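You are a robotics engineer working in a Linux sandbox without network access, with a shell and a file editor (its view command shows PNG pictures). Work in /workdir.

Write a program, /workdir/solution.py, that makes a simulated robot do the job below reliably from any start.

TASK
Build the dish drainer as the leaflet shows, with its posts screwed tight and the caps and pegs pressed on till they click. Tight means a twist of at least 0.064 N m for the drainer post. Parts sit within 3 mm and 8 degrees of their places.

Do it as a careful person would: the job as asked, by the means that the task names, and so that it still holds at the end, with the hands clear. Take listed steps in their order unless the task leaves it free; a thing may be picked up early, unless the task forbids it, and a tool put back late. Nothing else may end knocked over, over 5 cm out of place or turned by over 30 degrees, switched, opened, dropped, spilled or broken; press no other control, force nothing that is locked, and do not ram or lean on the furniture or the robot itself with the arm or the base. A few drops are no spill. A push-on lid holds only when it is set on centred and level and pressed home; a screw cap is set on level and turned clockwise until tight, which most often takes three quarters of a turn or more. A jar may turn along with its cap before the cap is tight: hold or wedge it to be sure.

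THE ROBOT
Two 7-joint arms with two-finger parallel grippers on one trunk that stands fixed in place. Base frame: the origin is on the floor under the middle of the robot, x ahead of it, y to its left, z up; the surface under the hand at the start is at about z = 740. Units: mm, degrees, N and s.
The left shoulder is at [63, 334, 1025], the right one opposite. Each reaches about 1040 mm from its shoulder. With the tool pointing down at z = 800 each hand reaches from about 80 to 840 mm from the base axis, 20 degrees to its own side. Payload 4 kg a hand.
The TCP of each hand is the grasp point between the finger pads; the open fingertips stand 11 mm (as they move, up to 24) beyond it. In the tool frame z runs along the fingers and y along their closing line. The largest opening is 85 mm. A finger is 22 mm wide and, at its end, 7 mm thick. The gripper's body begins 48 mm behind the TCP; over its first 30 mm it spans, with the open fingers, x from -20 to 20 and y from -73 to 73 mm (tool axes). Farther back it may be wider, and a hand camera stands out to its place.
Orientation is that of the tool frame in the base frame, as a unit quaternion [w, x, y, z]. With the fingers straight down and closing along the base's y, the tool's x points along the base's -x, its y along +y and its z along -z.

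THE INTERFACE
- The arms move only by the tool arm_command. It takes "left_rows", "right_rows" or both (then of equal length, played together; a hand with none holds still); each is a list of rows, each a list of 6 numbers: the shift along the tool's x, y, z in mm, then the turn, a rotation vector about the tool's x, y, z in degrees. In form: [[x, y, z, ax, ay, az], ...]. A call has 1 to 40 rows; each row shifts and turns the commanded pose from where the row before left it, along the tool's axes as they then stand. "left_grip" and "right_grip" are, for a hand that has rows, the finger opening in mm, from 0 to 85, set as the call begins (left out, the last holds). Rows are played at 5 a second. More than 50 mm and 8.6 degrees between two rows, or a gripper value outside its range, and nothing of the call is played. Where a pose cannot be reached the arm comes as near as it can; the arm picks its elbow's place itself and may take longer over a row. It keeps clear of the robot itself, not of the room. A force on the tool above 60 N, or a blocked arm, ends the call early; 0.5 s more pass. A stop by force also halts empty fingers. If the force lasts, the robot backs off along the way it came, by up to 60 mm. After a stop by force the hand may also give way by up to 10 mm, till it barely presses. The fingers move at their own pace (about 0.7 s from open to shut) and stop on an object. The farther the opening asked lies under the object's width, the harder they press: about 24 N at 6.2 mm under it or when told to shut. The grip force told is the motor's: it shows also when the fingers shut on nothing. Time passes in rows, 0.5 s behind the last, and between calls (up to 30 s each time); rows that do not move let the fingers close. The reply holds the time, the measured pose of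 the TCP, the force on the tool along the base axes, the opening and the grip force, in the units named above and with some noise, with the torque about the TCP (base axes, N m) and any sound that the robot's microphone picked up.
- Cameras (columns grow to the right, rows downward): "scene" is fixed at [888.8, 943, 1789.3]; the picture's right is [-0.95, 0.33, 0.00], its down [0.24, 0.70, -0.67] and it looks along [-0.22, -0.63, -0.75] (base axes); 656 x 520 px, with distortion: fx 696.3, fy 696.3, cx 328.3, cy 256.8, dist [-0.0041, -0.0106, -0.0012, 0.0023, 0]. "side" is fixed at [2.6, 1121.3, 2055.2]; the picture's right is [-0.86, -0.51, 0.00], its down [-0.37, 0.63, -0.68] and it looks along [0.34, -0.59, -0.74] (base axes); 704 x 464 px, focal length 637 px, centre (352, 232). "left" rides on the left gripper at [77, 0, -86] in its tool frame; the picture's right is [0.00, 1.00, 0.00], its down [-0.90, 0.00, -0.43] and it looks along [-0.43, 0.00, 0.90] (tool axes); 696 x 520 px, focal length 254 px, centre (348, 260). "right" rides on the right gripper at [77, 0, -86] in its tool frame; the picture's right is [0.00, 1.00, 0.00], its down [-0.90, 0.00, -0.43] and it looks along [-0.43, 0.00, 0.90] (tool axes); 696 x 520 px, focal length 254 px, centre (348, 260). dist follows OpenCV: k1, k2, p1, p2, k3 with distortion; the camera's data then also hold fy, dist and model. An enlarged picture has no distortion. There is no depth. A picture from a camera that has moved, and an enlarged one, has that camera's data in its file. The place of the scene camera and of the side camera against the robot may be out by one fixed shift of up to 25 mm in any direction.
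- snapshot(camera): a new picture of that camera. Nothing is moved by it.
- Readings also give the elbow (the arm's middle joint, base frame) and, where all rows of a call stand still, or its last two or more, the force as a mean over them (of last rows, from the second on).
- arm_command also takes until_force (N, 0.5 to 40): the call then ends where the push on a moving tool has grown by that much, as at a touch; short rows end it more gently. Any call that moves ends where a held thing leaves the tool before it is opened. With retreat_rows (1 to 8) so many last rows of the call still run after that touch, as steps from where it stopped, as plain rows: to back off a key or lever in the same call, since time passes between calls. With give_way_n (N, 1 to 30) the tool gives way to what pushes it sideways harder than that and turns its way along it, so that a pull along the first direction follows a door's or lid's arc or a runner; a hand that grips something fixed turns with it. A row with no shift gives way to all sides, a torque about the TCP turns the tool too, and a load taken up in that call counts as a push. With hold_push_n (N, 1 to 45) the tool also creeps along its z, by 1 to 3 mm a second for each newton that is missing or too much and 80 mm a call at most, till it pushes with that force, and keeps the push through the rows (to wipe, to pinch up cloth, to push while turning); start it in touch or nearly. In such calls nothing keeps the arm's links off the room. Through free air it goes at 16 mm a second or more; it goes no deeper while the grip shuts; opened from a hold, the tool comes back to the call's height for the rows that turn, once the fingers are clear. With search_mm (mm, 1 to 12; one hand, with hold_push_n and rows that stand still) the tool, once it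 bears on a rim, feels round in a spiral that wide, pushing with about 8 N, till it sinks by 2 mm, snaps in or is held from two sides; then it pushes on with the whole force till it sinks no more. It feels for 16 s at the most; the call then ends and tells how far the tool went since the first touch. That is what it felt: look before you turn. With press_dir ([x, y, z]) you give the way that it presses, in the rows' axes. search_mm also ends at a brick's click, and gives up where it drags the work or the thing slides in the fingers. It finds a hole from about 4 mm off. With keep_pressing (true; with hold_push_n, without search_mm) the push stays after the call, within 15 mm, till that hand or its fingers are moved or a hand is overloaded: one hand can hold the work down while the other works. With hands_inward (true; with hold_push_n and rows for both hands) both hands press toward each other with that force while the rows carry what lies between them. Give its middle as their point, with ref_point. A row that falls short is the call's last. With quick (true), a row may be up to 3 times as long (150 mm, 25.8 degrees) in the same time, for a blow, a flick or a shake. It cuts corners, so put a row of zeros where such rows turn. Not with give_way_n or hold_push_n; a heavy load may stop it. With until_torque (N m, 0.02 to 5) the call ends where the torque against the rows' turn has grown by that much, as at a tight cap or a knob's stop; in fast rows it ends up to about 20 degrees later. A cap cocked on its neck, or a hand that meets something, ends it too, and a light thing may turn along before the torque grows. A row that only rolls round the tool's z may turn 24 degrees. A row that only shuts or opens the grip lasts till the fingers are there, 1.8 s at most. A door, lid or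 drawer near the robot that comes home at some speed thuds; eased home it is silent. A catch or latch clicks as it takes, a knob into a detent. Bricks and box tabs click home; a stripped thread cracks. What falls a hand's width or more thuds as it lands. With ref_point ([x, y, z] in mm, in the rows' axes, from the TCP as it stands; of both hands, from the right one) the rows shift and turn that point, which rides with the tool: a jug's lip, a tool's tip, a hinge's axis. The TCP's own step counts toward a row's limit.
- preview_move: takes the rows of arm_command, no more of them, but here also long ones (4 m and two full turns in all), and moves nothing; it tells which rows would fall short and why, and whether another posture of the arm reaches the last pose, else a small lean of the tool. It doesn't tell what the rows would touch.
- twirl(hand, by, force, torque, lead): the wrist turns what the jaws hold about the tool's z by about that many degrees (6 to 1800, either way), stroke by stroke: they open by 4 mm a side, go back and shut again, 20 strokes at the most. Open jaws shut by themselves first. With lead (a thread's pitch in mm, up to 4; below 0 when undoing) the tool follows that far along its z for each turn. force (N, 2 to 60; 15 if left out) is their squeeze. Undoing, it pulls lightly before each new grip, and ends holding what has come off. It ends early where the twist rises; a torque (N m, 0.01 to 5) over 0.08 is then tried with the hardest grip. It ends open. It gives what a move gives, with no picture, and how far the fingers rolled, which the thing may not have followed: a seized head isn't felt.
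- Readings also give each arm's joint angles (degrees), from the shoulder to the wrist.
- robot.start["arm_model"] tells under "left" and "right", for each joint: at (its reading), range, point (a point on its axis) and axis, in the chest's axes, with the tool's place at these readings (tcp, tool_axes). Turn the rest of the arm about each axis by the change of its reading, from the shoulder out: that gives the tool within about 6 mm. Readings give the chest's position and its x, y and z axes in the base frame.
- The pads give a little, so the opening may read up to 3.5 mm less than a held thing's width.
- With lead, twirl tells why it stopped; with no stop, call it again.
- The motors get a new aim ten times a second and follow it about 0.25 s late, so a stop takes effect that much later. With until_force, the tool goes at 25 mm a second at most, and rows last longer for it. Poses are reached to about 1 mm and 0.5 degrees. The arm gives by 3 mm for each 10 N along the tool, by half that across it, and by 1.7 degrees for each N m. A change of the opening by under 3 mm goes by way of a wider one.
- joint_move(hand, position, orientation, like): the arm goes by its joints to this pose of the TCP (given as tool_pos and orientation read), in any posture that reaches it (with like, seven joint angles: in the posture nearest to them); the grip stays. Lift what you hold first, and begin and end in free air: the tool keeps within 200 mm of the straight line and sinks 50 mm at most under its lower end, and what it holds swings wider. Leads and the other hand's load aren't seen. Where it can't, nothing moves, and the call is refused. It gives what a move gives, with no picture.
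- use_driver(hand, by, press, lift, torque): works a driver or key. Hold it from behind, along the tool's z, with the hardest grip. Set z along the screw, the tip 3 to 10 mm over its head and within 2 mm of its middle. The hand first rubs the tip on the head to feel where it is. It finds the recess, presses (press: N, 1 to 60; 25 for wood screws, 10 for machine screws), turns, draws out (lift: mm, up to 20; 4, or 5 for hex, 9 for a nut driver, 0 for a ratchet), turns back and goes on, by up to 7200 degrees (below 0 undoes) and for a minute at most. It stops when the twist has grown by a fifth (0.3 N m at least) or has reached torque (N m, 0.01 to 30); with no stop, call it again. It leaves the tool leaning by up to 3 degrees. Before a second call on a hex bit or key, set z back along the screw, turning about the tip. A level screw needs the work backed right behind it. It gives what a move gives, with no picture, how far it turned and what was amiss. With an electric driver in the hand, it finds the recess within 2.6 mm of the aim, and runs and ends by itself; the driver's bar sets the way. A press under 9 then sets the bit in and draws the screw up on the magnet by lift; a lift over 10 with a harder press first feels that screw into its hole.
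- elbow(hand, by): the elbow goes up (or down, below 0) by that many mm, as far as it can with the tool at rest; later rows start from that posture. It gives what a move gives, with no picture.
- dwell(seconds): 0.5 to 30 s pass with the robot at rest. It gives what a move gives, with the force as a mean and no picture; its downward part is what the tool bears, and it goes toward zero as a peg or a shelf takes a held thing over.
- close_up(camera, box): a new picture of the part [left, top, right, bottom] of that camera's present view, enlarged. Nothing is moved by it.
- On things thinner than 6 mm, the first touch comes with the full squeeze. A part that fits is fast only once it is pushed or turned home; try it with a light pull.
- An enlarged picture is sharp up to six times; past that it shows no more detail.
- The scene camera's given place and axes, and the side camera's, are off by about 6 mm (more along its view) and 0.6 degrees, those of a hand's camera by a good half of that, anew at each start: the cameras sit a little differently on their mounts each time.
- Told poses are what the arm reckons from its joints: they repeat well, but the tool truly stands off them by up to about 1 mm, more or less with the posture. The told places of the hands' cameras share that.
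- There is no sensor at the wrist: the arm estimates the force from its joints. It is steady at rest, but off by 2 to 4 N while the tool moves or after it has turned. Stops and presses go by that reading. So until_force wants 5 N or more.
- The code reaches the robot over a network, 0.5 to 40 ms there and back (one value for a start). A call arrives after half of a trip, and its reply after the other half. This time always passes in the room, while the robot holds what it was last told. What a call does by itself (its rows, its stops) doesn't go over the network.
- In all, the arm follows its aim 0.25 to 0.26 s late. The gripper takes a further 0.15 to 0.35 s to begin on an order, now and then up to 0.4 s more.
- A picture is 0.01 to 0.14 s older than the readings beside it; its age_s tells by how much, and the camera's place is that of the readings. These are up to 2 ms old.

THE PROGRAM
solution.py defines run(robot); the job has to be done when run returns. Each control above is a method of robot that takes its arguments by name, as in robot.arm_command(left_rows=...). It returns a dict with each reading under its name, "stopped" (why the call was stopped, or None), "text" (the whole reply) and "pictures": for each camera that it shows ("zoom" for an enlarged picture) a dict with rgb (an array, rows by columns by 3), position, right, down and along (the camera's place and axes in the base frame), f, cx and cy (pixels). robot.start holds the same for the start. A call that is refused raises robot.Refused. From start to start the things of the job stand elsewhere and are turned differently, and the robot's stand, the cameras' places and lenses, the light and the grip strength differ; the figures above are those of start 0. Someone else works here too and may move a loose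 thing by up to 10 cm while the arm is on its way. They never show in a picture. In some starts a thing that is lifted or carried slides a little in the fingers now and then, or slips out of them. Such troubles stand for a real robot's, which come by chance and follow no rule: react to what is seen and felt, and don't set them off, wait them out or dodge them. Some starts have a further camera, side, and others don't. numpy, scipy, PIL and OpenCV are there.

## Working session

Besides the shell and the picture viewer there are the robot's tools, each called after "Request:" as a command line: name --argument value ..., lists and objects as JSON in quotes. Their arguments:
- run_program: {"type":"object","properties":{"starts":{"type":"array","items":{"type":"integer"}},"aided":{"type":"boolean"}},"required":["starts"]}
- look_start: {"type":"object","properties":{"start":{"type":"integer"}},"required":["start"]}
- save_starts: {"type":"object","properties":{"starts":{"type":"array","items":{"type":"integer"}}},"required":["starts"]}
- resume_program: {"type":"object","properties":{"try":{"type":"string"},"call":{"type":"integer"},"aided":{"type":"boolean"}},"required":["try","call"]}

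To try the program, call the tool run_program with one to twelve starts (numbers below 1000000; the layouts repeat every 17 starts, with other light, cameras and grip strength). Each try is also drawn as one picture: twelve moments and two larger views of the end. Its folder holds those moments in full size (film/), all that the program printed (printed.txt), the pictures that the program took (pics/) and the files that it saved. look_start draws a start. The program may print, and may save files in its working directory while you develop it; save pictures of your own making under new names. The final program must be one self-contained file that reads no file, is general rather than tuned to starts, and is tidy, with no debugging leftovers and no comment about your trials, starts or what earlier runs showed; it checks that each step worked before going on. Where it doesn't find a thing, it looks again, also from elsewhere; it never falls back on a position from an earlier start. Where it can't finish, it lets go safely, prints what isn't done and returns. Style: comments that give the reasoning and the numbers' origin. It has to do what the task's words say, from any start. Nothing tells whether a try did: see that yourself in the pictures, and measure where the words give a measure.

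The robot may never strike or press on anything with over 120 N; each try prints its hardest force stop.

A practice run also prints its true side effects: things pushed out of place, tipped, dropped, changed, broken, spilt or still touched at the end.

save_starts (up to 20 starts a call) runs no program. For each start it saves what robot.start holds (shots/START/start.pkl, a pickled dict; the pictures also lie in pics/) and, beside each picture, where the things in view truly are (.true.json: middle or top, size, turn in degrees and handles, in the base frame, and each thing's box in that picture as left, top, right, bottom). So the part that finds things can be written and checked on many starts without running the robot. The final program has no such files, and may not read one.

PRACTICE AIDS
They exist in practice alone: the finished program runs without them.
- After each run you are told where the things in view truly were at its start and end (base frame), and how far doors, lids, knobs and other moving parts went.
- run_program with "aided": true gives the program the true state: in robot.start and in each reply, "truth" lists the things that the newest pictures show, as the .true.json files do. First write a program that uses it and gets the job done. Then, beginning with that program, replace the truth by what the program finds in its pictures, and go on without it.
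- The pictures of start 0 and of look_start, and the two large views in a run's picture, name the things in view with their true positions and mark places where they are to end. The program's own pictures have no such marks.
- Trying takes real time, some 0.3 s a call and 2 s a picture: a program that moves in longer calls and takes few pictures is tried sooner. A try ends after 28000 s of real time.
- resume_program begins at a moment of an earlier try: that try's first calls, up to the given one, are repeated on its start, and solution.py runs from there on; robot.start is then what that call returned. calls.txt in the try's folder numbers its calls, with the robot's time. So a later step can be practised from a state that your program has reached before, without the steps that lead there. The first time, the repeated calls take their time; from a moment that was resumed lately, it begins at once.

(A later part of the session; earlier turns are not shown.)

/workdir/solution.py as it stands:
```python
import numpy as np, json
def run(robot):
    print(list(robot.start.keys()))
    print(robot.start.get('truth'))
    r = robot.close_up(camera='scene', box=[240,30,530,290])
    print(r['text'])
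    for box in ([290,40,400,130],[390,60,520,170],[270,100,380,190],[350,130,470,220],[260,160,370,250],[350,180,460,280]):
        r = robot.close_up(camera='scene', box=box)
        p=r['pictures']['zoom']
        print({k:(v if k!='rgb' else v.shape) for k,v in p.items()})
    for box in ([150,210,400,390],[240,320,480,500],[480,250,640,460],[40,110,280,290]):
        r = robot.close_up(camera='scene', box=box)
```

View /workdir/tmp/a.png

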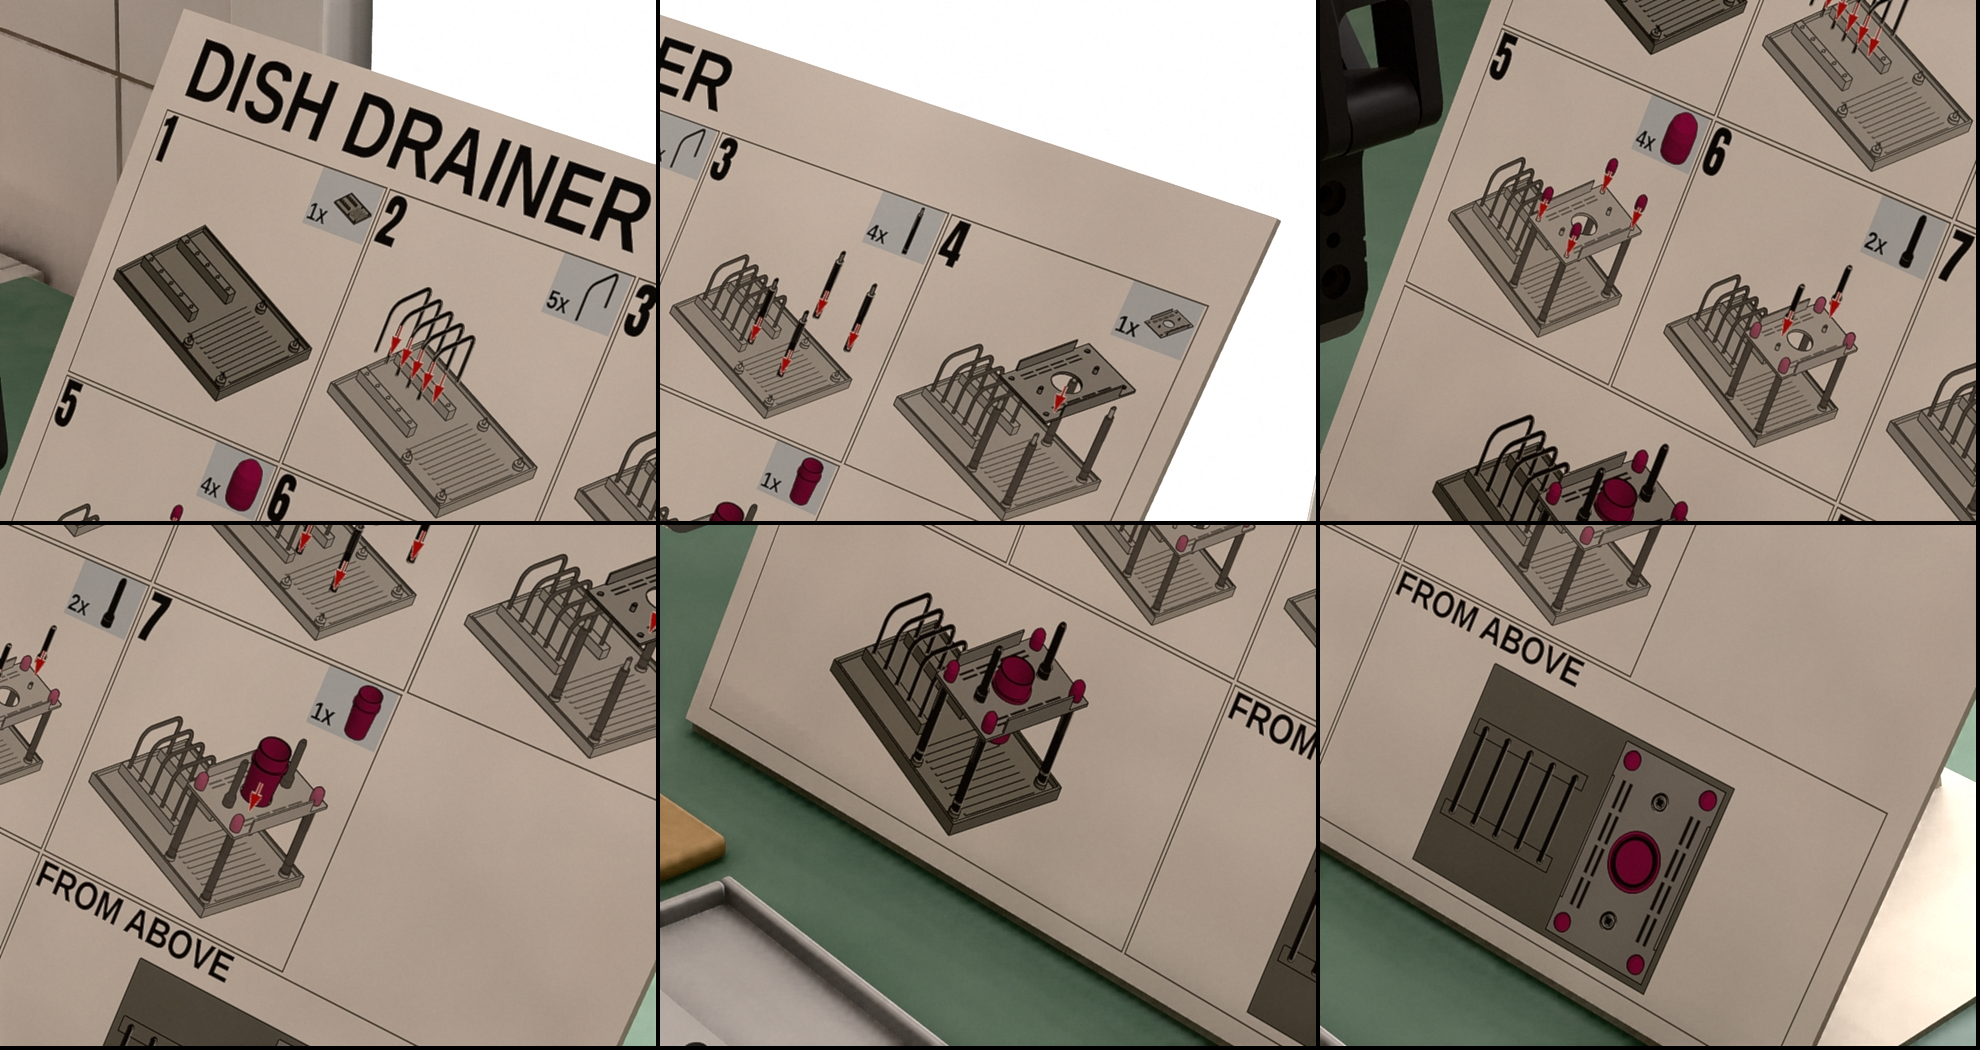

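View /workdir/tmp/b.png

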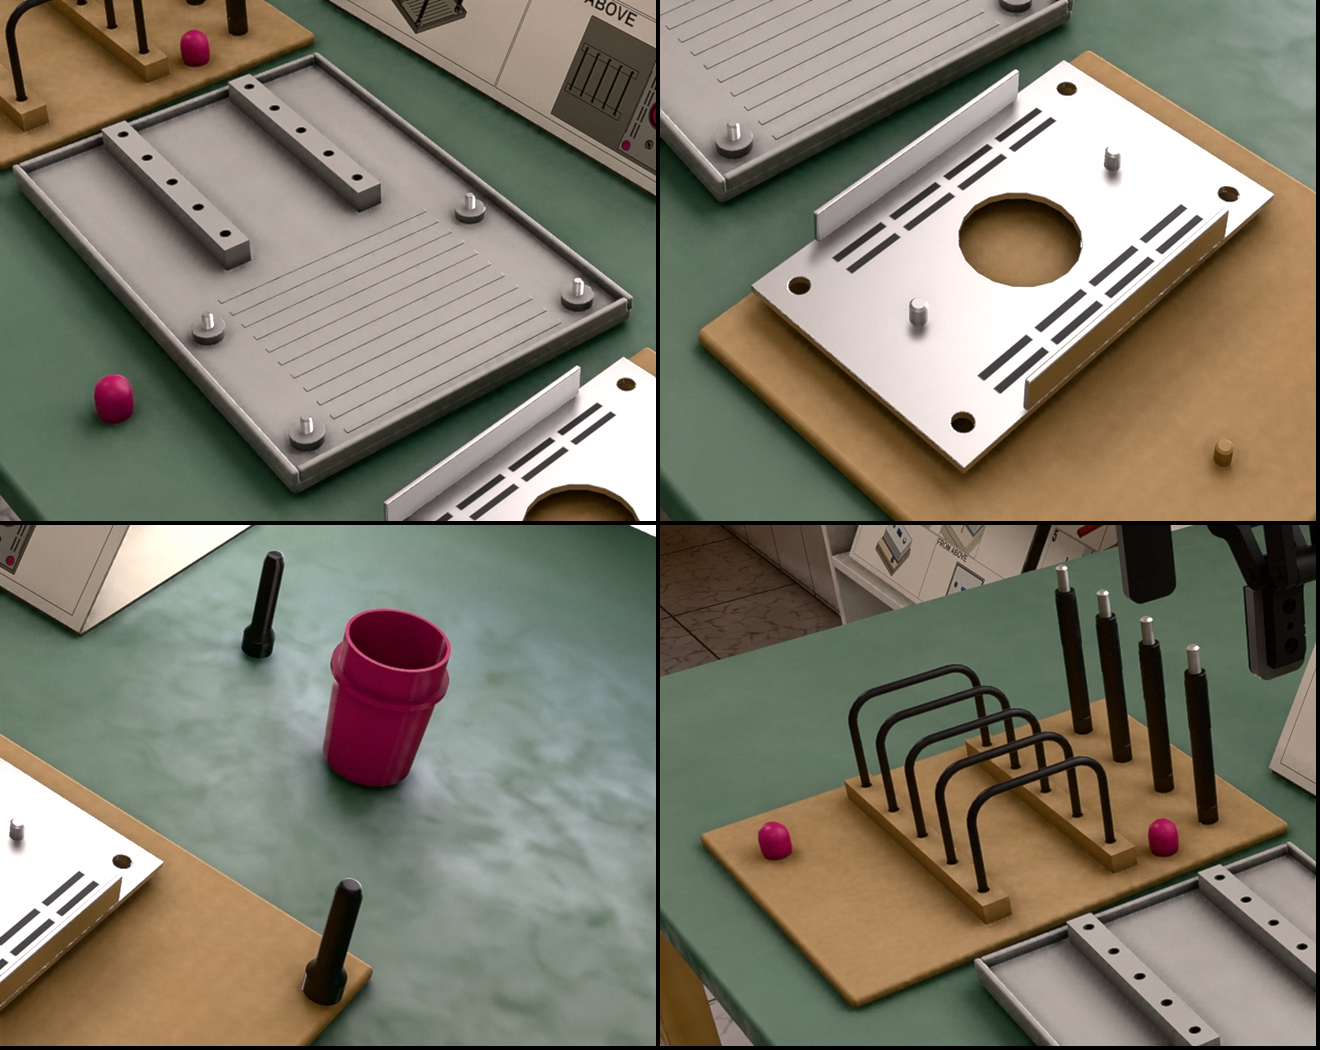

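```bash
mkdir -p /workdir/dev; cd /workdir; cat > dev/xlib.py <<'EOF'
import numpy as np, pickle, os, time
from scipy.spatial.transform import Rotation as Rot
DOWN=np.diag([-1.,1,-1])
def Rz(a): return Rot.from_euler('z',a,degrees=True).as_matrix()
def Ry(a): return Rot.from_euler('y',a,degrees=True).as_matrix()
def Rx(a): return Rot.from_euler('x',a,degrees=True).as_matrix()
def down(yaw,pitch=0): return Rz(yaw)@DOWN@Ry(pitch)
def q2R(q): return Rot.from_quat([q[1],q[2],q[3],q[0]]).as_matrix()
class X:
    def __init__(s,robot):
        s.r=robot; s.last=robot.start; s.log=[]
    def call(s,name,**k):
        t=time.time()
        r=getattr(s.r,name)(**k)
        if 'left_tool_pos' in r: s.last=r
        s.rt=time.time()-t
        return r
    def pose(s,h): return np.array(s.last[h+'_tool_pos']),q2R(s.last[h+'_orientation'])
    def rows(s,p0,R0,p1,R1,step=45,astep=8):
        rv=Rot.from_matrix(R0.T@R1).as_rotvec(degrees=True)
        n=int(max(1,np.ceil(np.linalg.norm(p1-p0)/step),np.ceil(np.linalg.norm(rv)/astep)))
        out=[];R=R0
        for i in range(n):
            out.append([*map(float,R.T@(p1-p0)/n),*map(float,rv/n)])
            R=R@Rot.from_rotvec(rv/n,degrees=True).as_matrix()
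        return out
    def show(s,h,tag=''):
        r=s.last;p,R=s.pose(h)
        print(tag,h,'t',r['t'],'p',p,'rv',np.round(Rot.from_matrix(R@DOWN).as_rotvec(degrees=True),1),'F',r[h+'_contact_force'],'T',r[h+'_torque'],'w',r[h+'_gripper_width'],r[h+'_finger_force'],'stop',r['stopped'],'rt %.1f'%s.rt)
        ex=[l for l in r['text'].split('\n') if not l.startswith(('left_','right_','chest','t:'))]
        if ex: print('    ',' | '.join(ex))
    def move(s,h,p=None,R=None,grip=None,step=45,astep=8,tag='',quiet=False,still=0,**k):
        p0,R0=s.pose(h)
        p=p0 if p is None else np.array(p,float); R=R0 if R is None else R
        rows=s.rows(p0,R0,p,R,step,astep)+[[0]*6]*still
        if grip is not None: k[h+'_grip']=grip
        while rows:
            r=s.call('arm_command',**{h+'_rows':rows[:40]},**k); rows=rows[40:]
            if r['stopped']: break
        if not quiet: s.show(h,tag)
        return r
    def rel(s,h,rows,grip=None,tag='',**k):
        if grip is not None: k[h+'_grip']=grip
        r=s.call('arm_command',**{h+'_rows':rows},**k); s.show(h,tag); return r
    def snap(s,h,tag=''):
        r=s.call('snapshot',camera=h); p=r['pictures'][h]
        s.log.append((tag,h,p,{k:v for k,v in s.last.items() if k not in('pictures',)})); return p
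    def zoom(s,h,box,tag=''):
        r=s.call('close_up',camera=h,box=[int(b) for b in box]); p=r['pictures']['zoom']
        s.log.append((tag,h,p,{k:v for k,v in s.last.items() if k not in('pictures',)})); return p
    def zoom_at(s,h,P,z,tag=''):
        if h in('left','right'):
            p,R=s.pose(h); c=p+R@[77,0,-86]; A=R@np.array([[0,1,0],[-.9013,0,-.4332],[-.4332,0,.9013]]).T
            f,cx,cy,W,H=254.2,348,260,696,520
        else:
            q=s.cams[h]; c=q['position'];A=np.array([q['right'],q['down'],q['along']]).T;f,cx,cy=q['f'],q['cx'],q['cy'];H,W=q['rgb'].shape[:2]
        v=A.T@(np.array(P,float)-c); u=np.array([cx+f*v[0]/v[2],cy+f*v[1]/v[2]])
        w,hh=W/z,H/z
        l=np.clip(u[0]-w/2,0,W-w);t=np.clip(u[1]-hh/2,0,H-hh)
        return s.zoom(h,[l,t,l+w,t+hh],tag)
    def save(s,name='log.pkl'):
        pickle.dump(s.log,open(name,'wb'))
EOF
cat > dev/e1.py <<'EOF'
def run(robot):
    print(os.getcwd(), os.listdir('.'))
    x=X(robot)
    B=np.array([524,-18,755.])
    x.move('right',[400,-400,1050],down(0))
    r=x.move('left',[540,0,1000],down(0),grip=85); print(list(r['pictures']),r['text'])
    def view(h,T,yaw,d,z,tag,pitch=0,off=8):
        R=down(yaw,pitch)
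        dirn=R@np.array([-np.sin(np.radians(off)),0,np.cos(np.radians(off))])
        c=np.array(T)-dirn*d
        x.move(h,c-R@[77,0,-86],R,still=2,tag=tag); print(x.last[h+'_joint angles'])
        return x.zoom_at(h,T,z,tag)
    for yaw in (0,-45,-90,-135,-180):
        view('left',B,yaw,330,2.0,'base%d'%yaw,off=0)
    view('left',B,-90,330,2.0,'basep',pitch=15,off=15)
    view('left',B,0,330,2.0,'basep',pitch=15,off=15)
    x.move('left',[500,300,1050],down(0))
    x.snap('left','board')
    view('left',[505,290,790],0,300,2.5,'hoops',off=10)
    view('left',[505,290,790],-90,300,2.5,'hoops',off=15,pitch=15)
    view('left',[625,290,810],0,300,2.5,'posts',off=15,pitch=15)
    view('left',[331,98,751],-90,220,6,'cap',off=15,pitch=20)
    x.move('left',[450,350,1050],down(0))
    S=[489,-287,760]
    for yaw in (0,60,120,180):
        view('right',S,yaw,300,2.5,'shelf',off=5)
    view('right',S,90,300,2.5,'shelf',off=15,pitch=20)
    view('right',S,0,300,2.5,'shelf',off=15,pitch=20)
    view('right',[762,-353,783],0,280,4,'cup',off=15,pitch=25)
    x.move('right',grip=0,still=5); x.snap('right','shut')
    x.move('right',grip=40,still=5); x.snap('right','40')
    x.save()
EOF
cat > mk.sh <<'EOF'
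#!/bin/bash
cat dev/xlib.py dev/$1.py > solution.py
EOF
chmod +x mk.sh; ./mk.sh e1
```

```text
(no output)
```

Request:
run_program --starts '[11]'

```text
start 11: the program ran to its end; ended at 46 s after 45 calls; force stops 0; side effects: none; picture: runs/003_start11/film.png
truly, at the start (base frame, mm): drainer base middle [524.0, -18.0, 753.0], turned -93.0 degrees; plate hoop middle [505.0, 374.0, 789.0], turned -90.0 degrees; plate hoop middle [505.0, 332.0, 789.0], turned -90.0 degrees; plate hoop middle [505.0, 290.0, 789.0], turned -90.0 degrees; plate hoop middle [505.0, 248.0, 789.0], turned -90.0 degrees; plate hoop middle [505.0, 206.0, 789.0], turned -90.0 degrees; drainer shelf middle [489.0, -287.0, 767.0], turned -85.0 degrees; cutlery cup middle [762.0, -353.0, 783.0], turned -12.0 degrees; drainer post middle [625.0, 372.0, 812.0], turned -90.0 degrees; ball cap middle [331.0, 98.0, 751.0], turned 135.0 degrees; drainer post middle [625.0, 317.0, 812.0], turned -90.0 degrees; ball cap middle [582.0, 194.0, 759.0], turned 176.0 degrees; drainer post middle [625.0, 262.0, 812.0], turned -90.0 degrees; ball cap middle [386.0, 352.0, 759.0], turned 146.0 degrees; drainer post middle [625.0, 207.0, 812.0], turned -90.0 degrees; ball cap middle [371.0, -61.0, 751.0], turned 92.0 degrees
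truly, at the end (base frame, mm): drainer base middle [524.0, -18.0, 753.0], turned -93.0 degrees; plate hoop middle [505.0, 374.0, 789.0], turned -90.0 degrees; plate hoop middle [505.0, 332.0, 789.0], turned -90.0 degrees; plate hoop middle [505.0, 290.0, 789.0], turned -90.0 degrees; plate hoop middle [505.0, 248.0, 789.0], turned -90.0 degrees; plate hoop middle [505.0, 206.0, 789.0], turned -90.0 degrees; drainer shelf middle [489.0, -287.0, 767.0], turned -85.0 degrees; cutlery cup middle [762.0, -353.0, 783.0], turned -12.0 degrees; drainer post middle [625.0, 372.0, 812.0], turned -90.0 degrees; ball cap middle [331.0, 98.0, 751.0], turned 135.0 degrees; drainer post middle [625.0, 317.0, 812.0], turned -90.0 degrees; ball cap middle [582.0, 194.0, 759.0], turned 176.0 degrees; drainer post middle [625.0, 262.0, 812.0], turned -90.0 degrees; ball cap middle [386.0, 352.0, 759.0], turned 146.0 degrees; drainer post middle [625.0, 207.0, 812.0], turned -90.0 degrees; ball cap middle [371.0, -61.0, 751.0], turned 92.0 degrees
4.5, 149.4]
shelf right t 33.6 p [ 514.2 -243.2  972.7] rv [ 0.2 -0.1 59.8] F [3.1, 0.4, -0.5] T [-0.26, 0.46, 0.22] w 85.3 0.0 stop None rt 2.4
     right joints allow a turn about the tool's z of: [360.0, 0.0]
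[-28.5, 64.7, -102.3, 87.5, 64.6, 102.0, 175.2]
shelf right t 34.6 p [ 506.  -242.7  972. ] rv [-0.2 -0.2 68.2] F [2.3, 0.1, 0.7] T [-0.23, 0.35, 0.17] w 85.3 0.0 stop None rt 1.2
     right hand out of reach, approached as far as the arm can: row 2 (row 2: joint 6, 7 at its end (1 is at the shoulder); short by 4.0 mm and 7.0 degrees) | right joints allow a turn about the tool's z of: [360.0, 0.0]
[-23.7, 76.1, -118.3, 89.6, 74.8, 117.5, 175.1]
shelf right t 35.4 p [ 505.3 -242.1  972.3] rv [-0.2  0.  68.7] F [2.1, 0.4, -0.4] T [-0.26, 0.28, 0.14] w 85.3 0.0 stop None rt 0.9
     right hand out of reach, approached as far as the arm can: row 1 (row 1: joint 6, 7 at its end (1 is at the shoulder); short by 5.0 mm and 8.0 degrees) | right joints allow a turn about the tool's z of: [360.0, 0.0]
[-23.6, 76.1, -118.2, 89.6, 74.7, 117.5, 175.5]
shelf right t 36.1 p [ 503.3 -240.8  970.8] rv [-0.6  0.2 69. ] F [2.7, 0.1, -0.3] T [-0.21, 0.32, 0.14] w 85.3 0.1 stop None rt 0.9
     right hand out of reach, approached as far as the arm can: row 1 (row 1: joint 6, 7 at its end (1 is at the shoulder); short by 7.0 mm and 7.0 degrees) | right joints allow a turn about the tool's z of: [360.0, 0.0]
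[-23.3, 75.9, -117.9, 90.0, 74.6, 117.5, 175.2]
shelf right t 38.8 p [ 558.5 -287.8  952.3] rv [-0.1 19.8 -0.1] F [0.2, 1.4, 0.2] T [-0.44, -0.07, 0.08] w 85.3 0.1 stop None rt 2.7
     right joints allow a turn about the tool's z of: [360.0, -30.0]
[-19.9, 62.8, -74.4, 57.1, 47.5, 109.1, 143.5]
cup right t 40.7 p [ 636.4 -305.4  951.5] rv [ 0.1 21.3  0.1] F [-0.8, 1.4, -0.7] T [-0.44, -0.09, 0.0] w 85.3 0.1 stop None rt 2.2
     right hand out of reach, approached as far as the arm can: row 2 (row 2: joint 6 at its end (1 is at the shoulder); short by 4.0 mm and 0.0 degrees) | right joints allow a turn about the tool's z of: [350.0, 0.0]
[-3.5, 65.9, -36.4, 21.0, 29.3, 117.7, 170.0]
 right t 43.4 p [ 636.4 -305.1  951.2] rv [ 0.1 21.4  0.1] F [0.7, 0.8, -1.4] T [-0.26, 0.11, 0.07] w 0.0 29.0 stop None rt 3.0
     right joints allow a turn about the tool's z of: [350.0, 0.0]
 right t 45.8 p [ 636.3 -305.1  951.2] rv [ 0.1 21.4  0.1] F [0.5, 0.4, -1.4] T [-0.18, 0.09, 0.06] w 40.0 0.2 stop None rt 1.5
     right joints allow a turn about the tool's z of: [350.0, 0.0]
```

```bash
cd /workdir; ls runs/003_start11 runs/003_start11/pics | tr '\n' ' '; head -c 4500 runs/003_start11/printed.txt; cat > dev/mont.py <<'EOF'
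import sys,pickle,cv2,numpy as np
def mont(ims,out,cols=3,scale=1.0,labels=None):
    ims=[cv2.resize(i,None,fx=scale,fy=scale,interpolation=cv2.INTER_AREA if scale<1 else cv2.INTER_CUBIC) for i in ims]
    H=max(i.shape[0] for i in ims);W=max(i.shape[1] for i in ims)
    rows=(len(ims)+cols-1)//cols
    M=np.zeros((rows*H,min(cols,len(ims))*W,3),np.uint8)
    for k,i in enumerate(ims):
        i=np.ascontiguousarray(i)
        if i.ndim==2: i=np.dstack([i]*3)
        if labels: cv2.putText(i,str(labels[k]),(4,16),0,.55,(255,255,0),1)
        M[k//cols*H:k//cols*H+i.shape[0],k%cols*W:k%cols*W+i.shape[1]]=i
    cv2.imwrite(out,M[...,::-1])
if __name__=='__main__':
    L=pickle.load(open(sys.argv[1],'rb'))
    idx=eval(sys.argv[2]) if sys.argv[2]!='all' else range(len(L))
    mont([L[i][2]['rgb'] for i in idx],'/workdir/tmp/a.png',int(sys.argv[3]) if len(sys.argv)>3 else 3,float(sys.argv[4]) if len(sys.argv)>4 else 1,[f'{i} {L[i][0]}' for i in idx])
EOF
python3 dev/mont.py runs/003_start11/log.pkl "[0,2,5,7,8,9]"
```

```text
runs/003_start11: calls.txt film film.png log.pkl pics printed.txt solution.py  runs/003_start11/pics: 000_left.json 000_left.png 000_right.json 000_right.png 000_scene.json 000_scene.png 000_side.json 000_side.png 005_zoom.json 005_zoom.png 007_zoom.json 007_zoom.png 009_zoom.json 009_zoom.png 011_zoom.json 011_zoom.png 014_zoom.json 014_zoom.png 016_zoom.json 016_zoom.png 018_zoom.json 018_zoom.png 021_left.json 021_left.png 023_zoom.json 023_zoom.png 025_zoom.json 025_zoom.png 028_zoom.json 028_zoom.png 030_zoom.json 030_zoom.png 034_zoom.json 034_zoom.png 036_zoom.json 036_zoom.png 039_zoom.json 039_zoom.png 041_zoom.json 041_zoom.png 043_zoom.json 043_zoom.png 045_zoom.json 045_zoom.png 048_zoom.json 048_zoom.png 050_right.json 050_right.png 053_right.json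 053_right.png /workdir/runs/003_start11 ['.link', 'solution.py', 'printed.txt', 'pics']
 right t 2.6 p [ 399.5 -399.6 1050.9] rv [ 0.1 -0.1  0. ] F [0.8, -0.2, -0.2] T [-0.14, 0.13, -0.07] w 85.3 0.1 stop None rt 3.3
     right joints allow a turn about the tool's z of: [360.0, -50.0]
 left t 4.5 p [ 5.399e+02 -7.000e-01  9.989e+02] rv [0.3 0.1 0.1] F [0.0, -2.0, -0.5] T [0.3, -0.15, 0.03] w 85.3 0.0 stop None rt 2.9
     left joints allow a turn about the tool's z of: [60.0, -330.0]
[] t: 4.5
left_tool_pos: [539.9, -0.7, 998.9]
left_orientation: [-0.001, -0.001, 1.0, 0.003]
left_contact_force: [0.0, -2.0, -0.5]
left_torque: [0.3, -0.15, 0.03]
left_gripper_width: 85.3
left_finger_force: 0.0
left_joint angles: [12.7, 51.2, -59.9, 55.2, 42.5, 92.4, 121.9]
left_elbow: [378.9, 266.9, 1293.0]
right_tool_pos: [399.4, -399.5, 1050.6]
right_orientation: [0.0, 0.0, 1.0, 0.0]
right_contact_force: [-0.2, 0.2, -0.1]
right_torque: [-0.24, -0.15, -0.06]
right_gripper_width: 85.3
right_finger_force: 0.1
right_joint angles: [-65.8, 15.4, -67.7, 98.0, 14.7, 76.5, 175.3]
right_elbow: [95.1, -430.9, 1431.9]
left joints allow a turn about the tool's z of: [60.0, -330.0]
chest position: [0.0, 0.1, 1024.8]
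chest axes: [[1.0, 0.0, 0.0], [0.0, 1.0, 0.0], [0.0, 0.0, 1.0]]
base0 left t 5.8 p [600.4 -17.6 999.9] rv [0. 0. 0.] F [-0.1, -2.1, -1.7] T [0.12, 0.0, 0.06] w 85.3 0.0 stop None rt 1.5
     left joints allow a turn about the tool's z of: [40.0, -320.0]
[20.4, 58.5, -55.9, 33.0, 45.9, 100.3, 132.3]
base-45 left t 8.0 p [578.1 -72.5 999.7] rv [ -0.4  -0.2 -45.1] F [-2.6, -2.5, 1.5] T [0.37, -0.7, 0.2] w 85.3 0.0 stop None rt 2.1
     left joints allow a turn about the tool's z of: [0.0, -360.0]
[27.6, 61.1, -58.2, 26.6, 49.7, 102.8, 174.4]
base-90 left t 9.7 p [567.3 -76.9 999.2] rv [ -0.2  -0.1 -53.8] F [-0.3, -1.7, 1.6] T [0.3, -0.19, 0.12] w 85.3 0.1 stop None rt 1.6
     left hand out of reach, approached as far as the arm can: row 2 (row 2: joint 7 at its end (1 is at the shoulder); short by 7.0 mm and 6.0 degrees) | left joints allow a turn about the tool's z of: [0.0, -350.0]
[26.7, 70.6, -106.6, 29.6, 94.3, 114.8, 175.5]
base-135 left t 10.4 p [565.9 -76.2 998.4] rv [ -0.2  -0.1 -54.8] F [0.4, -2.0, 2.9] T [0.27, -0.27, 0.12] w 85.3 0.0 stop None rt 1.0
     left hand out of reach, approached as far as the arm can: row 1 (row 1: joint 7 at its end (1 is at the shoulder); short by 7.0 mm and 7.0 degrees) | left joints allow a turn about the tool's z of: [0.0, -350.0]
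[26.3, 70.7, -106.7, 30.7, 93.8, 114.7, 175.8]
base-180 left t 11.2 p [564.3 -74.7 998.6] rv [ -0.2  -0.6 -55.3] F [0.1, -3.1, 2.0] T [0.47, -0.31, 0.08] w 85.3 0.1 stop None rt 1.0
     left hand out of reach, approached as far as the arm can: row 1 (row 1: joint 6, 7 at its end (1 is at the shoulder); short by 7.0 mm and 7.0 degrees) | left joints allow a turn about the tool's z of: [0.0, -350.0]
[25.8, 71.6, -110.3, 32.8, 96.8, 115.7, 175.1]
basep left t 11.9 p [563.  -74.9 998.2] rv [ -0.2  -0.6 -55.8] F [-0.1, -1.8, 2.6] T [0.21, -0.25, -0.01] w 85.3 0.1 stop None rt 0.8
     left hand out of reach, approached as far as the arm can: row 1 (row 1: joint 7 at its end (1 is at the shoulder); short by 8.0 mm and 7.0 degrees) | left joints allow a turn about the tool's z of: [0.0, -350.0]
[25.3, 71.1, -107.8, 33.3, 94.1, 114.9, 175.1]
basep left t 14.4 p [573.9 -28.2 985. ] rv [  0.   12.4 -10.5] F [-0.6, -0.3, 2.2] T [0.1, -0.16, 0.01] w 85.3 0.0 stop None rt 3.1
     left hand out of reach, approached as far as the arm can: row 7 (row 7: joint 6 at its end (1 is at the shoulder); short by 3.0 mm and 3.0 degrees) | left joints allow a turn about the tool's z of: [20.0, -330.0]
[30.1, 67.8, -47.5, 6.6, 38.7, 118.2, 152.5]
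 left t 17.2 p [ 497.6  299.6 1050.7] rv [-0.1 -0.1  0.5] F [0.9, -0.7, 0.0] T [0.16, 0.1, 0.09] w 85.3 0.1 stop None rt 4.1
     left joints allow a turn about the tool's z of: [50.0, -360.0]
hoops left t 18.5 p [530.3 289.5 999.4] rv [0.3 0.2 0. ] F [-2.0, 0.0, 0.6] T [-0.24, -0.3, 0.1] w 85.3 0.1 stop None rt 2.4
     left joints allow a turn about the tool's z of: [50.0, -360.0]
[-26.2, 34.0, -53.2, 82.5, 27.6, 77.4, 151.6]
hoops left t 20.8 p [510.2 252.4 989.5] rv [  8.5   7.7 -63. ] F [-0.6, -0.9, 2.8] T [0.0, -0.32, 0.16] w 85.3 0.1 stop None rt 3.8
     left hand out of reach, approached as far as the arm can: row 9 (row 9: joint 6, 7 at its end (1 is at the shoulder); short by 2.0 mm and 4.0 degrees) | left joints allow a turn about the tool's z of: [0.0
```

View /workdir/tmp/a.png

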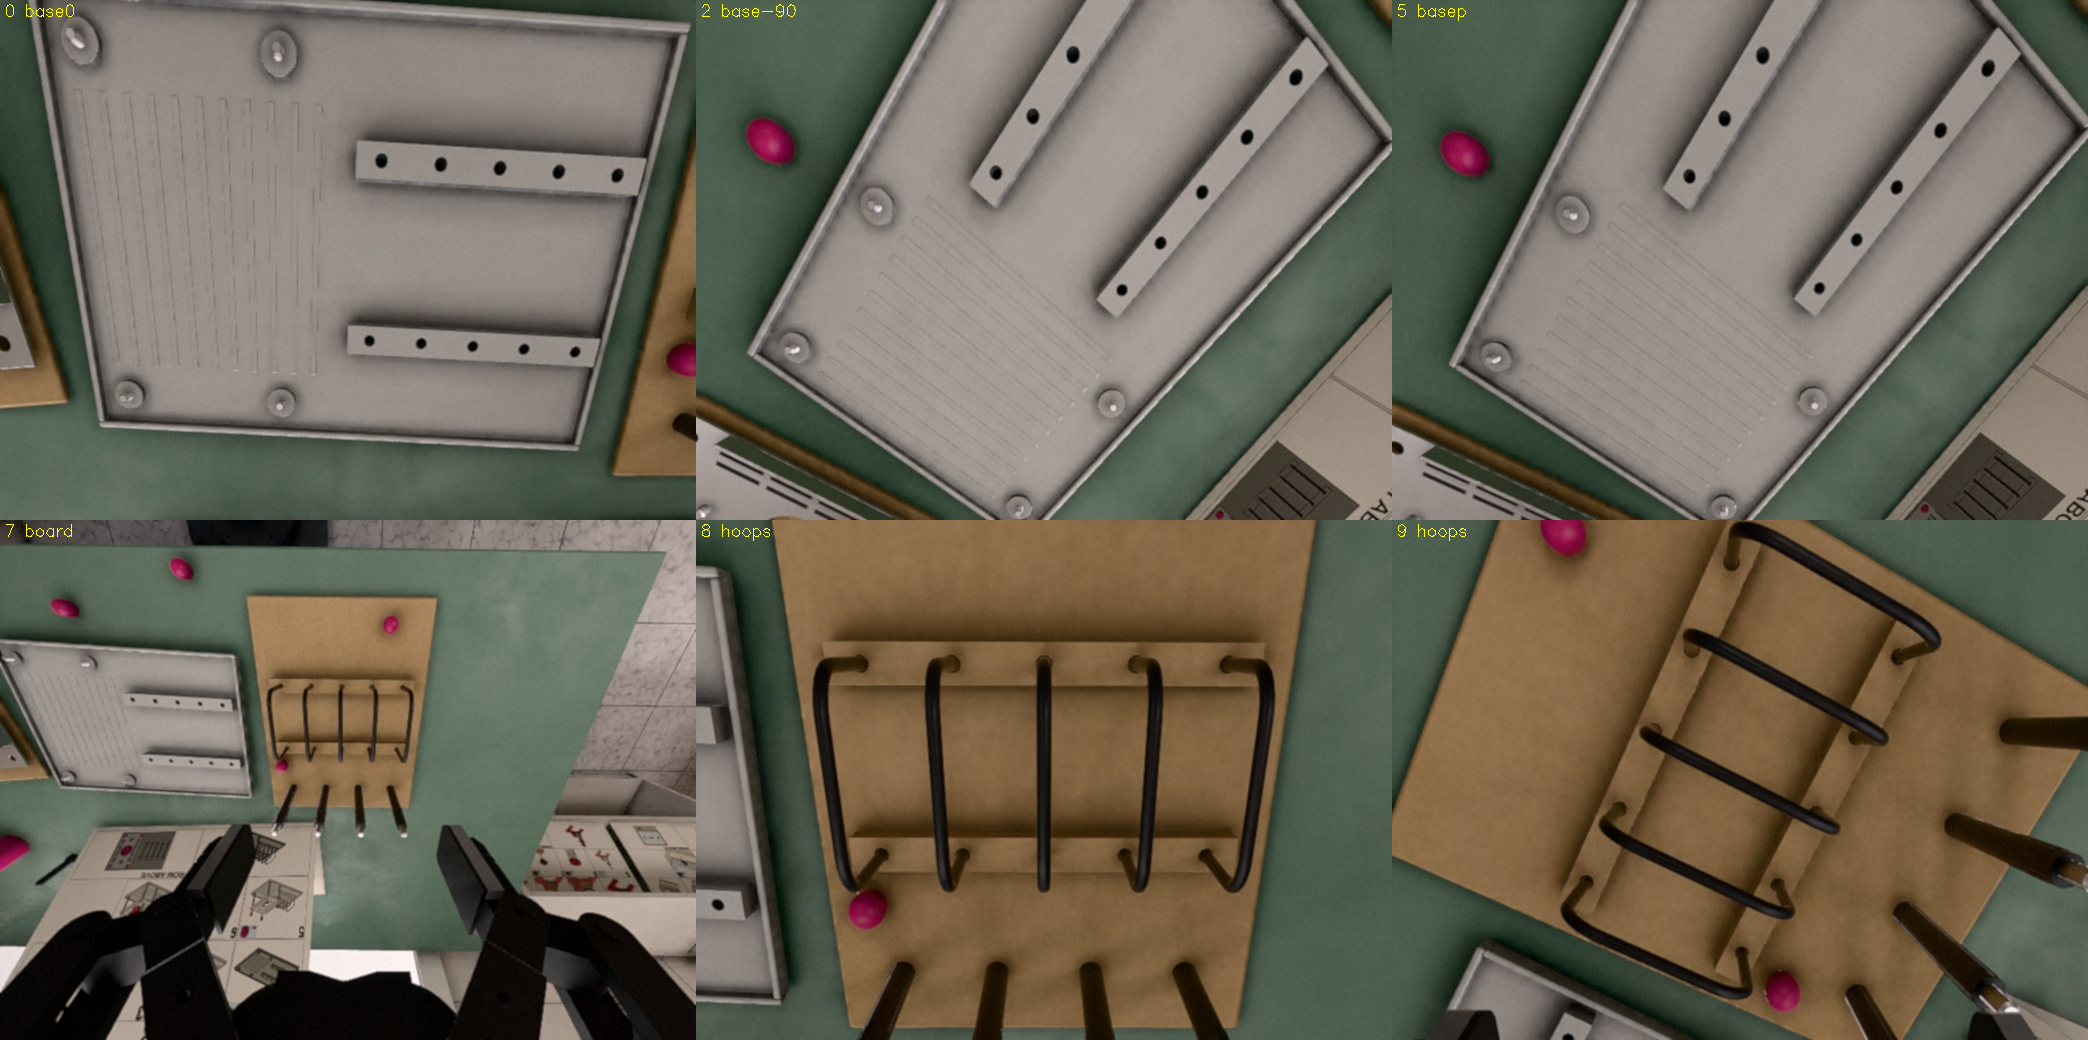

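```bash
cd /workdir; python3 dev/mont.py runs/003_start11/log.pkl "[10,11,12,13,17,18,19,20]" 4 0.75
```

```text
(no output)
```

View /workdir/tmp/a.png

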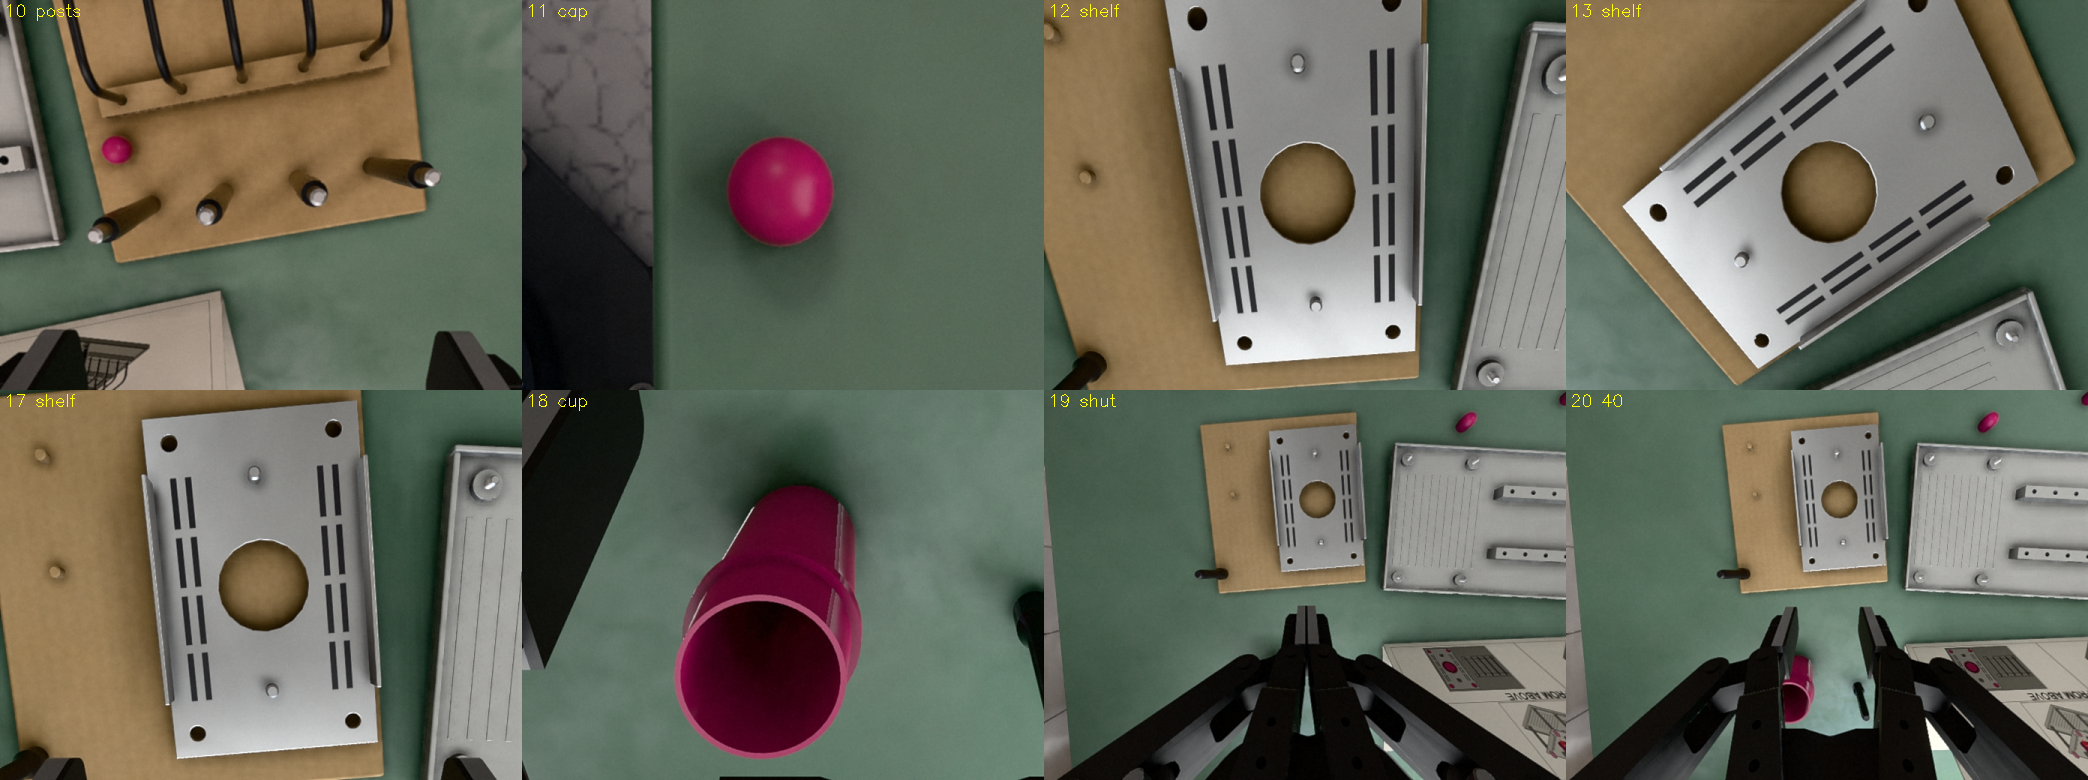

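```bash
cd /workdir; cat > dev/g1.py <<'EOF'
import pickle,cv2,numpy as np
from scipy.optimize import least_squares
from scipy.spatial.transform import Rotation as Rot
np.set_printoptions(precision=2,suppress=True,linewidth=150)
L=pickle.load(open('runs/003_start11/log.pkl','rb'))
def q2R(q): return Rot.from_quat([q[1],q[2],q[3],q[0]]).as_matrix()
for t,h,p,r in L[:14]:
    R=q2R(r[h+'_orientation']);A=np.array([p['right'],p['down'],p['along']]).T
    print(t,R.T@(p['position']-r[h+'_tool_pos']),np.round((R.T@A).ravel(),4),p['f'],p['cx'],p['cy'],p['rgb'].shape)
def blobs(p,lo=20,hi=900):
    g=p['rgb'].astype(np.float32).mean(2)
    bg=cv2.morphologyEx(g,cv2.MORPH_CLOSE,np.ones((31,31)))
    m=(g<.55*bg).astype(np.uint8)
    n,lab,st,c=cv2.connectedComponentsWithStats(m)
    out=[]
    for i in range(1,n):
        if lo<st[i,4]<hi and st[i,4]>.6*st[i,2]*st[i,3] and .6<st[i,2]/st[i,3]<1.6: out.append([*c[i],st[i,4]])
    return np.array(out)
def back(p,uv,z):
    A=np.array([p['right'],p['down'],p['along']]).T
    d=np.c_[(uv[:,0]-p['cx'])/p['f'],(uv[:,1]-p['cy'])/p['f'],np.ones(len(uv))]@A.T
    return p['position']+d*((z-p['position'][2])/d[:,2])[:,None]
for k in (0,1,6):
    p=L[k][2];b=blobs(p);P=back(p,b[:,:2],760)
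    Q=(P-[524,-18,0])@Rot.from_euler('z',-93,degrees=True).as_matrix()
    print(k);print(np.c_[b,Q][np.lexsort((Q[:,0],Q[:,1]>0))])
d=pickle.load(open('shots/0/start.pkl','rb'))['arm_model']
for h in d:
    m=d[h];T=np.eye(4);ax=[];pt=[]
    for i in range(7):
        a=T[:3,:3]@m['axis'][i];q=T[:3,:3]@m['point'][i]+T[:3,3]
        ax.append(a);pt.append(q)
        R=Rot.from_rotvec(-a*np.radians(m['at'][i])).as_matrix();S=np.eye(4);S[:3,:3]=R;S[:3,3]=q-R@q;T=S@T
    print(h);print(np.c_[ax,pt]);print(T[:3,:3]@m['tcp']+T[:3,3],T[:3,:3]@np.array(m['tool_axes']).T)
EOF
python3 dev/g1.py
```

```text
base0 [ 77.4   1.2 -86.5] [ 0.   -0.9  -0.43  1.   -0.    0.   -0.   -0.43  0.9 ] 508.4 350.0 504.0 (520, 696, 3)
base-45 [ 77.98   0.32 -86.27] [ 0.   -0.9  -0.43  1.   -0.    0.   -0.   -0.43  0.9 ] 508.4 348.0 508.0 (520, 696, 3)
base-90 [ 78.18   0.15 -86.48] [ 0.   -0.9  -0.43  1.    0.    0.   -0.   -0.43  0.9 ] 508.4 348.0 500.0 (520, 696, 3)
base-135 [ 78.64   0.31 -86.59] [-0.   -0.9  -0.43  1.   -0.    0.   -0.   -0.43  0.9 ] 508.4 350.0 498.0 (520, 696, 3)
base-180 [ 78.3    0.24 -86.54] [ 0.   -0.9  -0.43  1.    0.   -0.    0.   -0.43  0.9 ] 508.4 350.0 496.0 (520, 696, 3)
basep [ 78.2    0.56 -86.64] [-0.   -0.9  -0.43  1.   -0.    0.   -0.   -0.43  0.9 ] 508.4 350.0 496.0 (520, 696, 3)
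basep [ 77.93   1.18 -86.58] [ 0.   -0.9  -0.43  1.    0.    0.    0.   -0.43  0.9 ] 508.4 340.0 372.0 (520, 696, 3)
board [ 77.42   1.15 -86.76] [ 0.   -0.9  -0.43  1.    0.    0.   -0.   -0.43  0.9 ] 254.2 348.0 260.0 (520, 696, 3)
hoops [ 77.65   1.52 -86.38] [ 0.   -0.9  -0.43  1.    0.    0.   -0.   -0.43  0.9 ] 635.6 350.5 437.5 (520, 696, 3)
hoops [ 78.51   0.4  -85.97] [ 0.   -0.9  -0.43  1.   -0.    0.   -0.   -0.43  0.9 ] 635.6 345.5 380.0 (520, 696, 3)
posts [ 77.94   1.3  -86.24] [ 0.   -0.9  -0.43  1.    0.    0.   -0.   -0.43  0.9 ] 634.2 346.8 329.8 (520, 696, 3)
cap [ 78.41  -0.85 -85.88] [ 0.   -0.9  -0.43  1.    0.    0.   -0.   -0.43  0.9 ] 1519.5 354.0 549.9 (520, 696, 3)
shelf [ 75.9   0.8 -86.5] [ 0.   -0.9  -0.43  1.    0.    0.   -0.   -0.43  0.9 ] 634.2 349.2 502.0 (520, 696, 3)
shelf [ 75.45  -0.55 -86.58] [ 0.   -0.9  -0.43  1.    0.   -0.    0.   -0.43  0.9 ] 635.6 350.5 502.5 (520, 696, 3)
0
[[ 616.97  174.97  124.   -144.82  -51.12  760.  ]
 [ 558.38  171.45  132.   -112.61  -51.02  760.  ]
 [ 499.42  167.75  134.    -80.35  -50.99  760.  ]
 [ 440.45  164.09  137.    -48.28  -50.95  760.  ]
 [ 381.04  160.37  134.    -16.14  -50.92  760.  ]
 [ 685.27  424.81  486.   -229.19   84.79  760.  ]
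 [ 574.58  351.57   80.   -144.42   42.14  760.  ]
 [ 523.5   348.69   80.   -112.29   42.1   760.  ]
 [ 472.35  346.     84.    -80.29   42.18  760.  ]
 [ 420.62  343.1    84.    -48.07   42.15  760.  ]
 [ 369.    340.5    78.    -16.1    42.29  760.  ]
 [   4.07  343.61  127.    208.88   56.04  760.  ]]
1
[[ 455.79    3.98  113.   -114.91  -49.41  760.  ]
 [ 403.99   58.7   175.    -83.43  -50.22  760.  ]
 [ 355.77  112.45  155.    -51.22  -50.16  760.  ]
 [ 310.93  162.45  134.    -19.04  -50.09  760.  ]
 [ 613.74  123.16  150.   -147.95   43.14  760.  ]
 [ 560.13  172.43  131.   -115.68   43.12  760.  ]
 [ 510.14  218.27  118.    -83.48   43.06  760.  ]
 [ 463.47  261.46  103.    -51.23   43.15  760.  ]
 [ 419.65  301.5    94.    -19.13   43.04  760.  ]]
6
[[ 579.66  146.51   99.   -145.16  -50.01  760.  ]
 [ 524.79  154.14   97.   -112.97  -50.    760.  ]
 [ 470.38  161.76   95.    -80.72  -49.97  760.  ]
 [ 416.59  169.18   94.    -48.52  -50.    760.  ]
 [ 363.51  176.56   89.    -16.41  -50.    760.  ]
 [ 582.41  303.65   78.   -144.85   43.31  760.  ]
 [ 538.3   475.8   565.   -112.65  157.83  760.  ]
 [ 531.    310.     73.   -112.62   43.29  760.  ]
 [ 480.24  316.22   76.    -80.49   43.23  760.  ]
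 [ 430.08  322.47   74.    -48.44   43.24  760.  ]
 [ 380.1   328.71   70.    -16.2    43.26  760.  ]
 [  47.56  389.97  138.    209.93   56.69  760.  ]]
left
[[   0.      0.     -1.     60.    330.   -128.4 ]
 [   0.      1.      0.     59.98  335.38    0.  ]
 [  -0.     -0.      1.     60.03  341.72  210.41]
 [   0.      1.     -0.     59.96  335.38  420.76]
 [  -0.      0.      1.     59.96  329.03  629.22]
 [  -0.      1.     -0.     59.95  328.88  735.19]
 [  -0.      0.      1.     59.87  328.7   902.59]]
[  59.83  328.74 1044.69] [[-1.  0. -0.]
 [-0. -1.  0.]
 [-0.  0.  1.]]
right
[[   0.      0.      1.     60.   -330.   -128.4 ]
 [   0.      1.      0.     59.98 -335.4     0.  ]
 [  -0.     -0.     -1.     60.06 -341.72  210.36]
 [  -0.      1.      0.     60.01 -335.36  420.75]
 [   0.      0.     -1.     59.96 -328.99  629.21]
 [  -0.      1.      0.     60.02 -328.81  735.11]
 [   0.      0.     -1.     59.95 -328.62  902.51]]
[  59.9  -328.65 1044.61] [[-1. -0. -0.]
 [ 0. -1. -0.]
 [-0. -0.  1.]]
```

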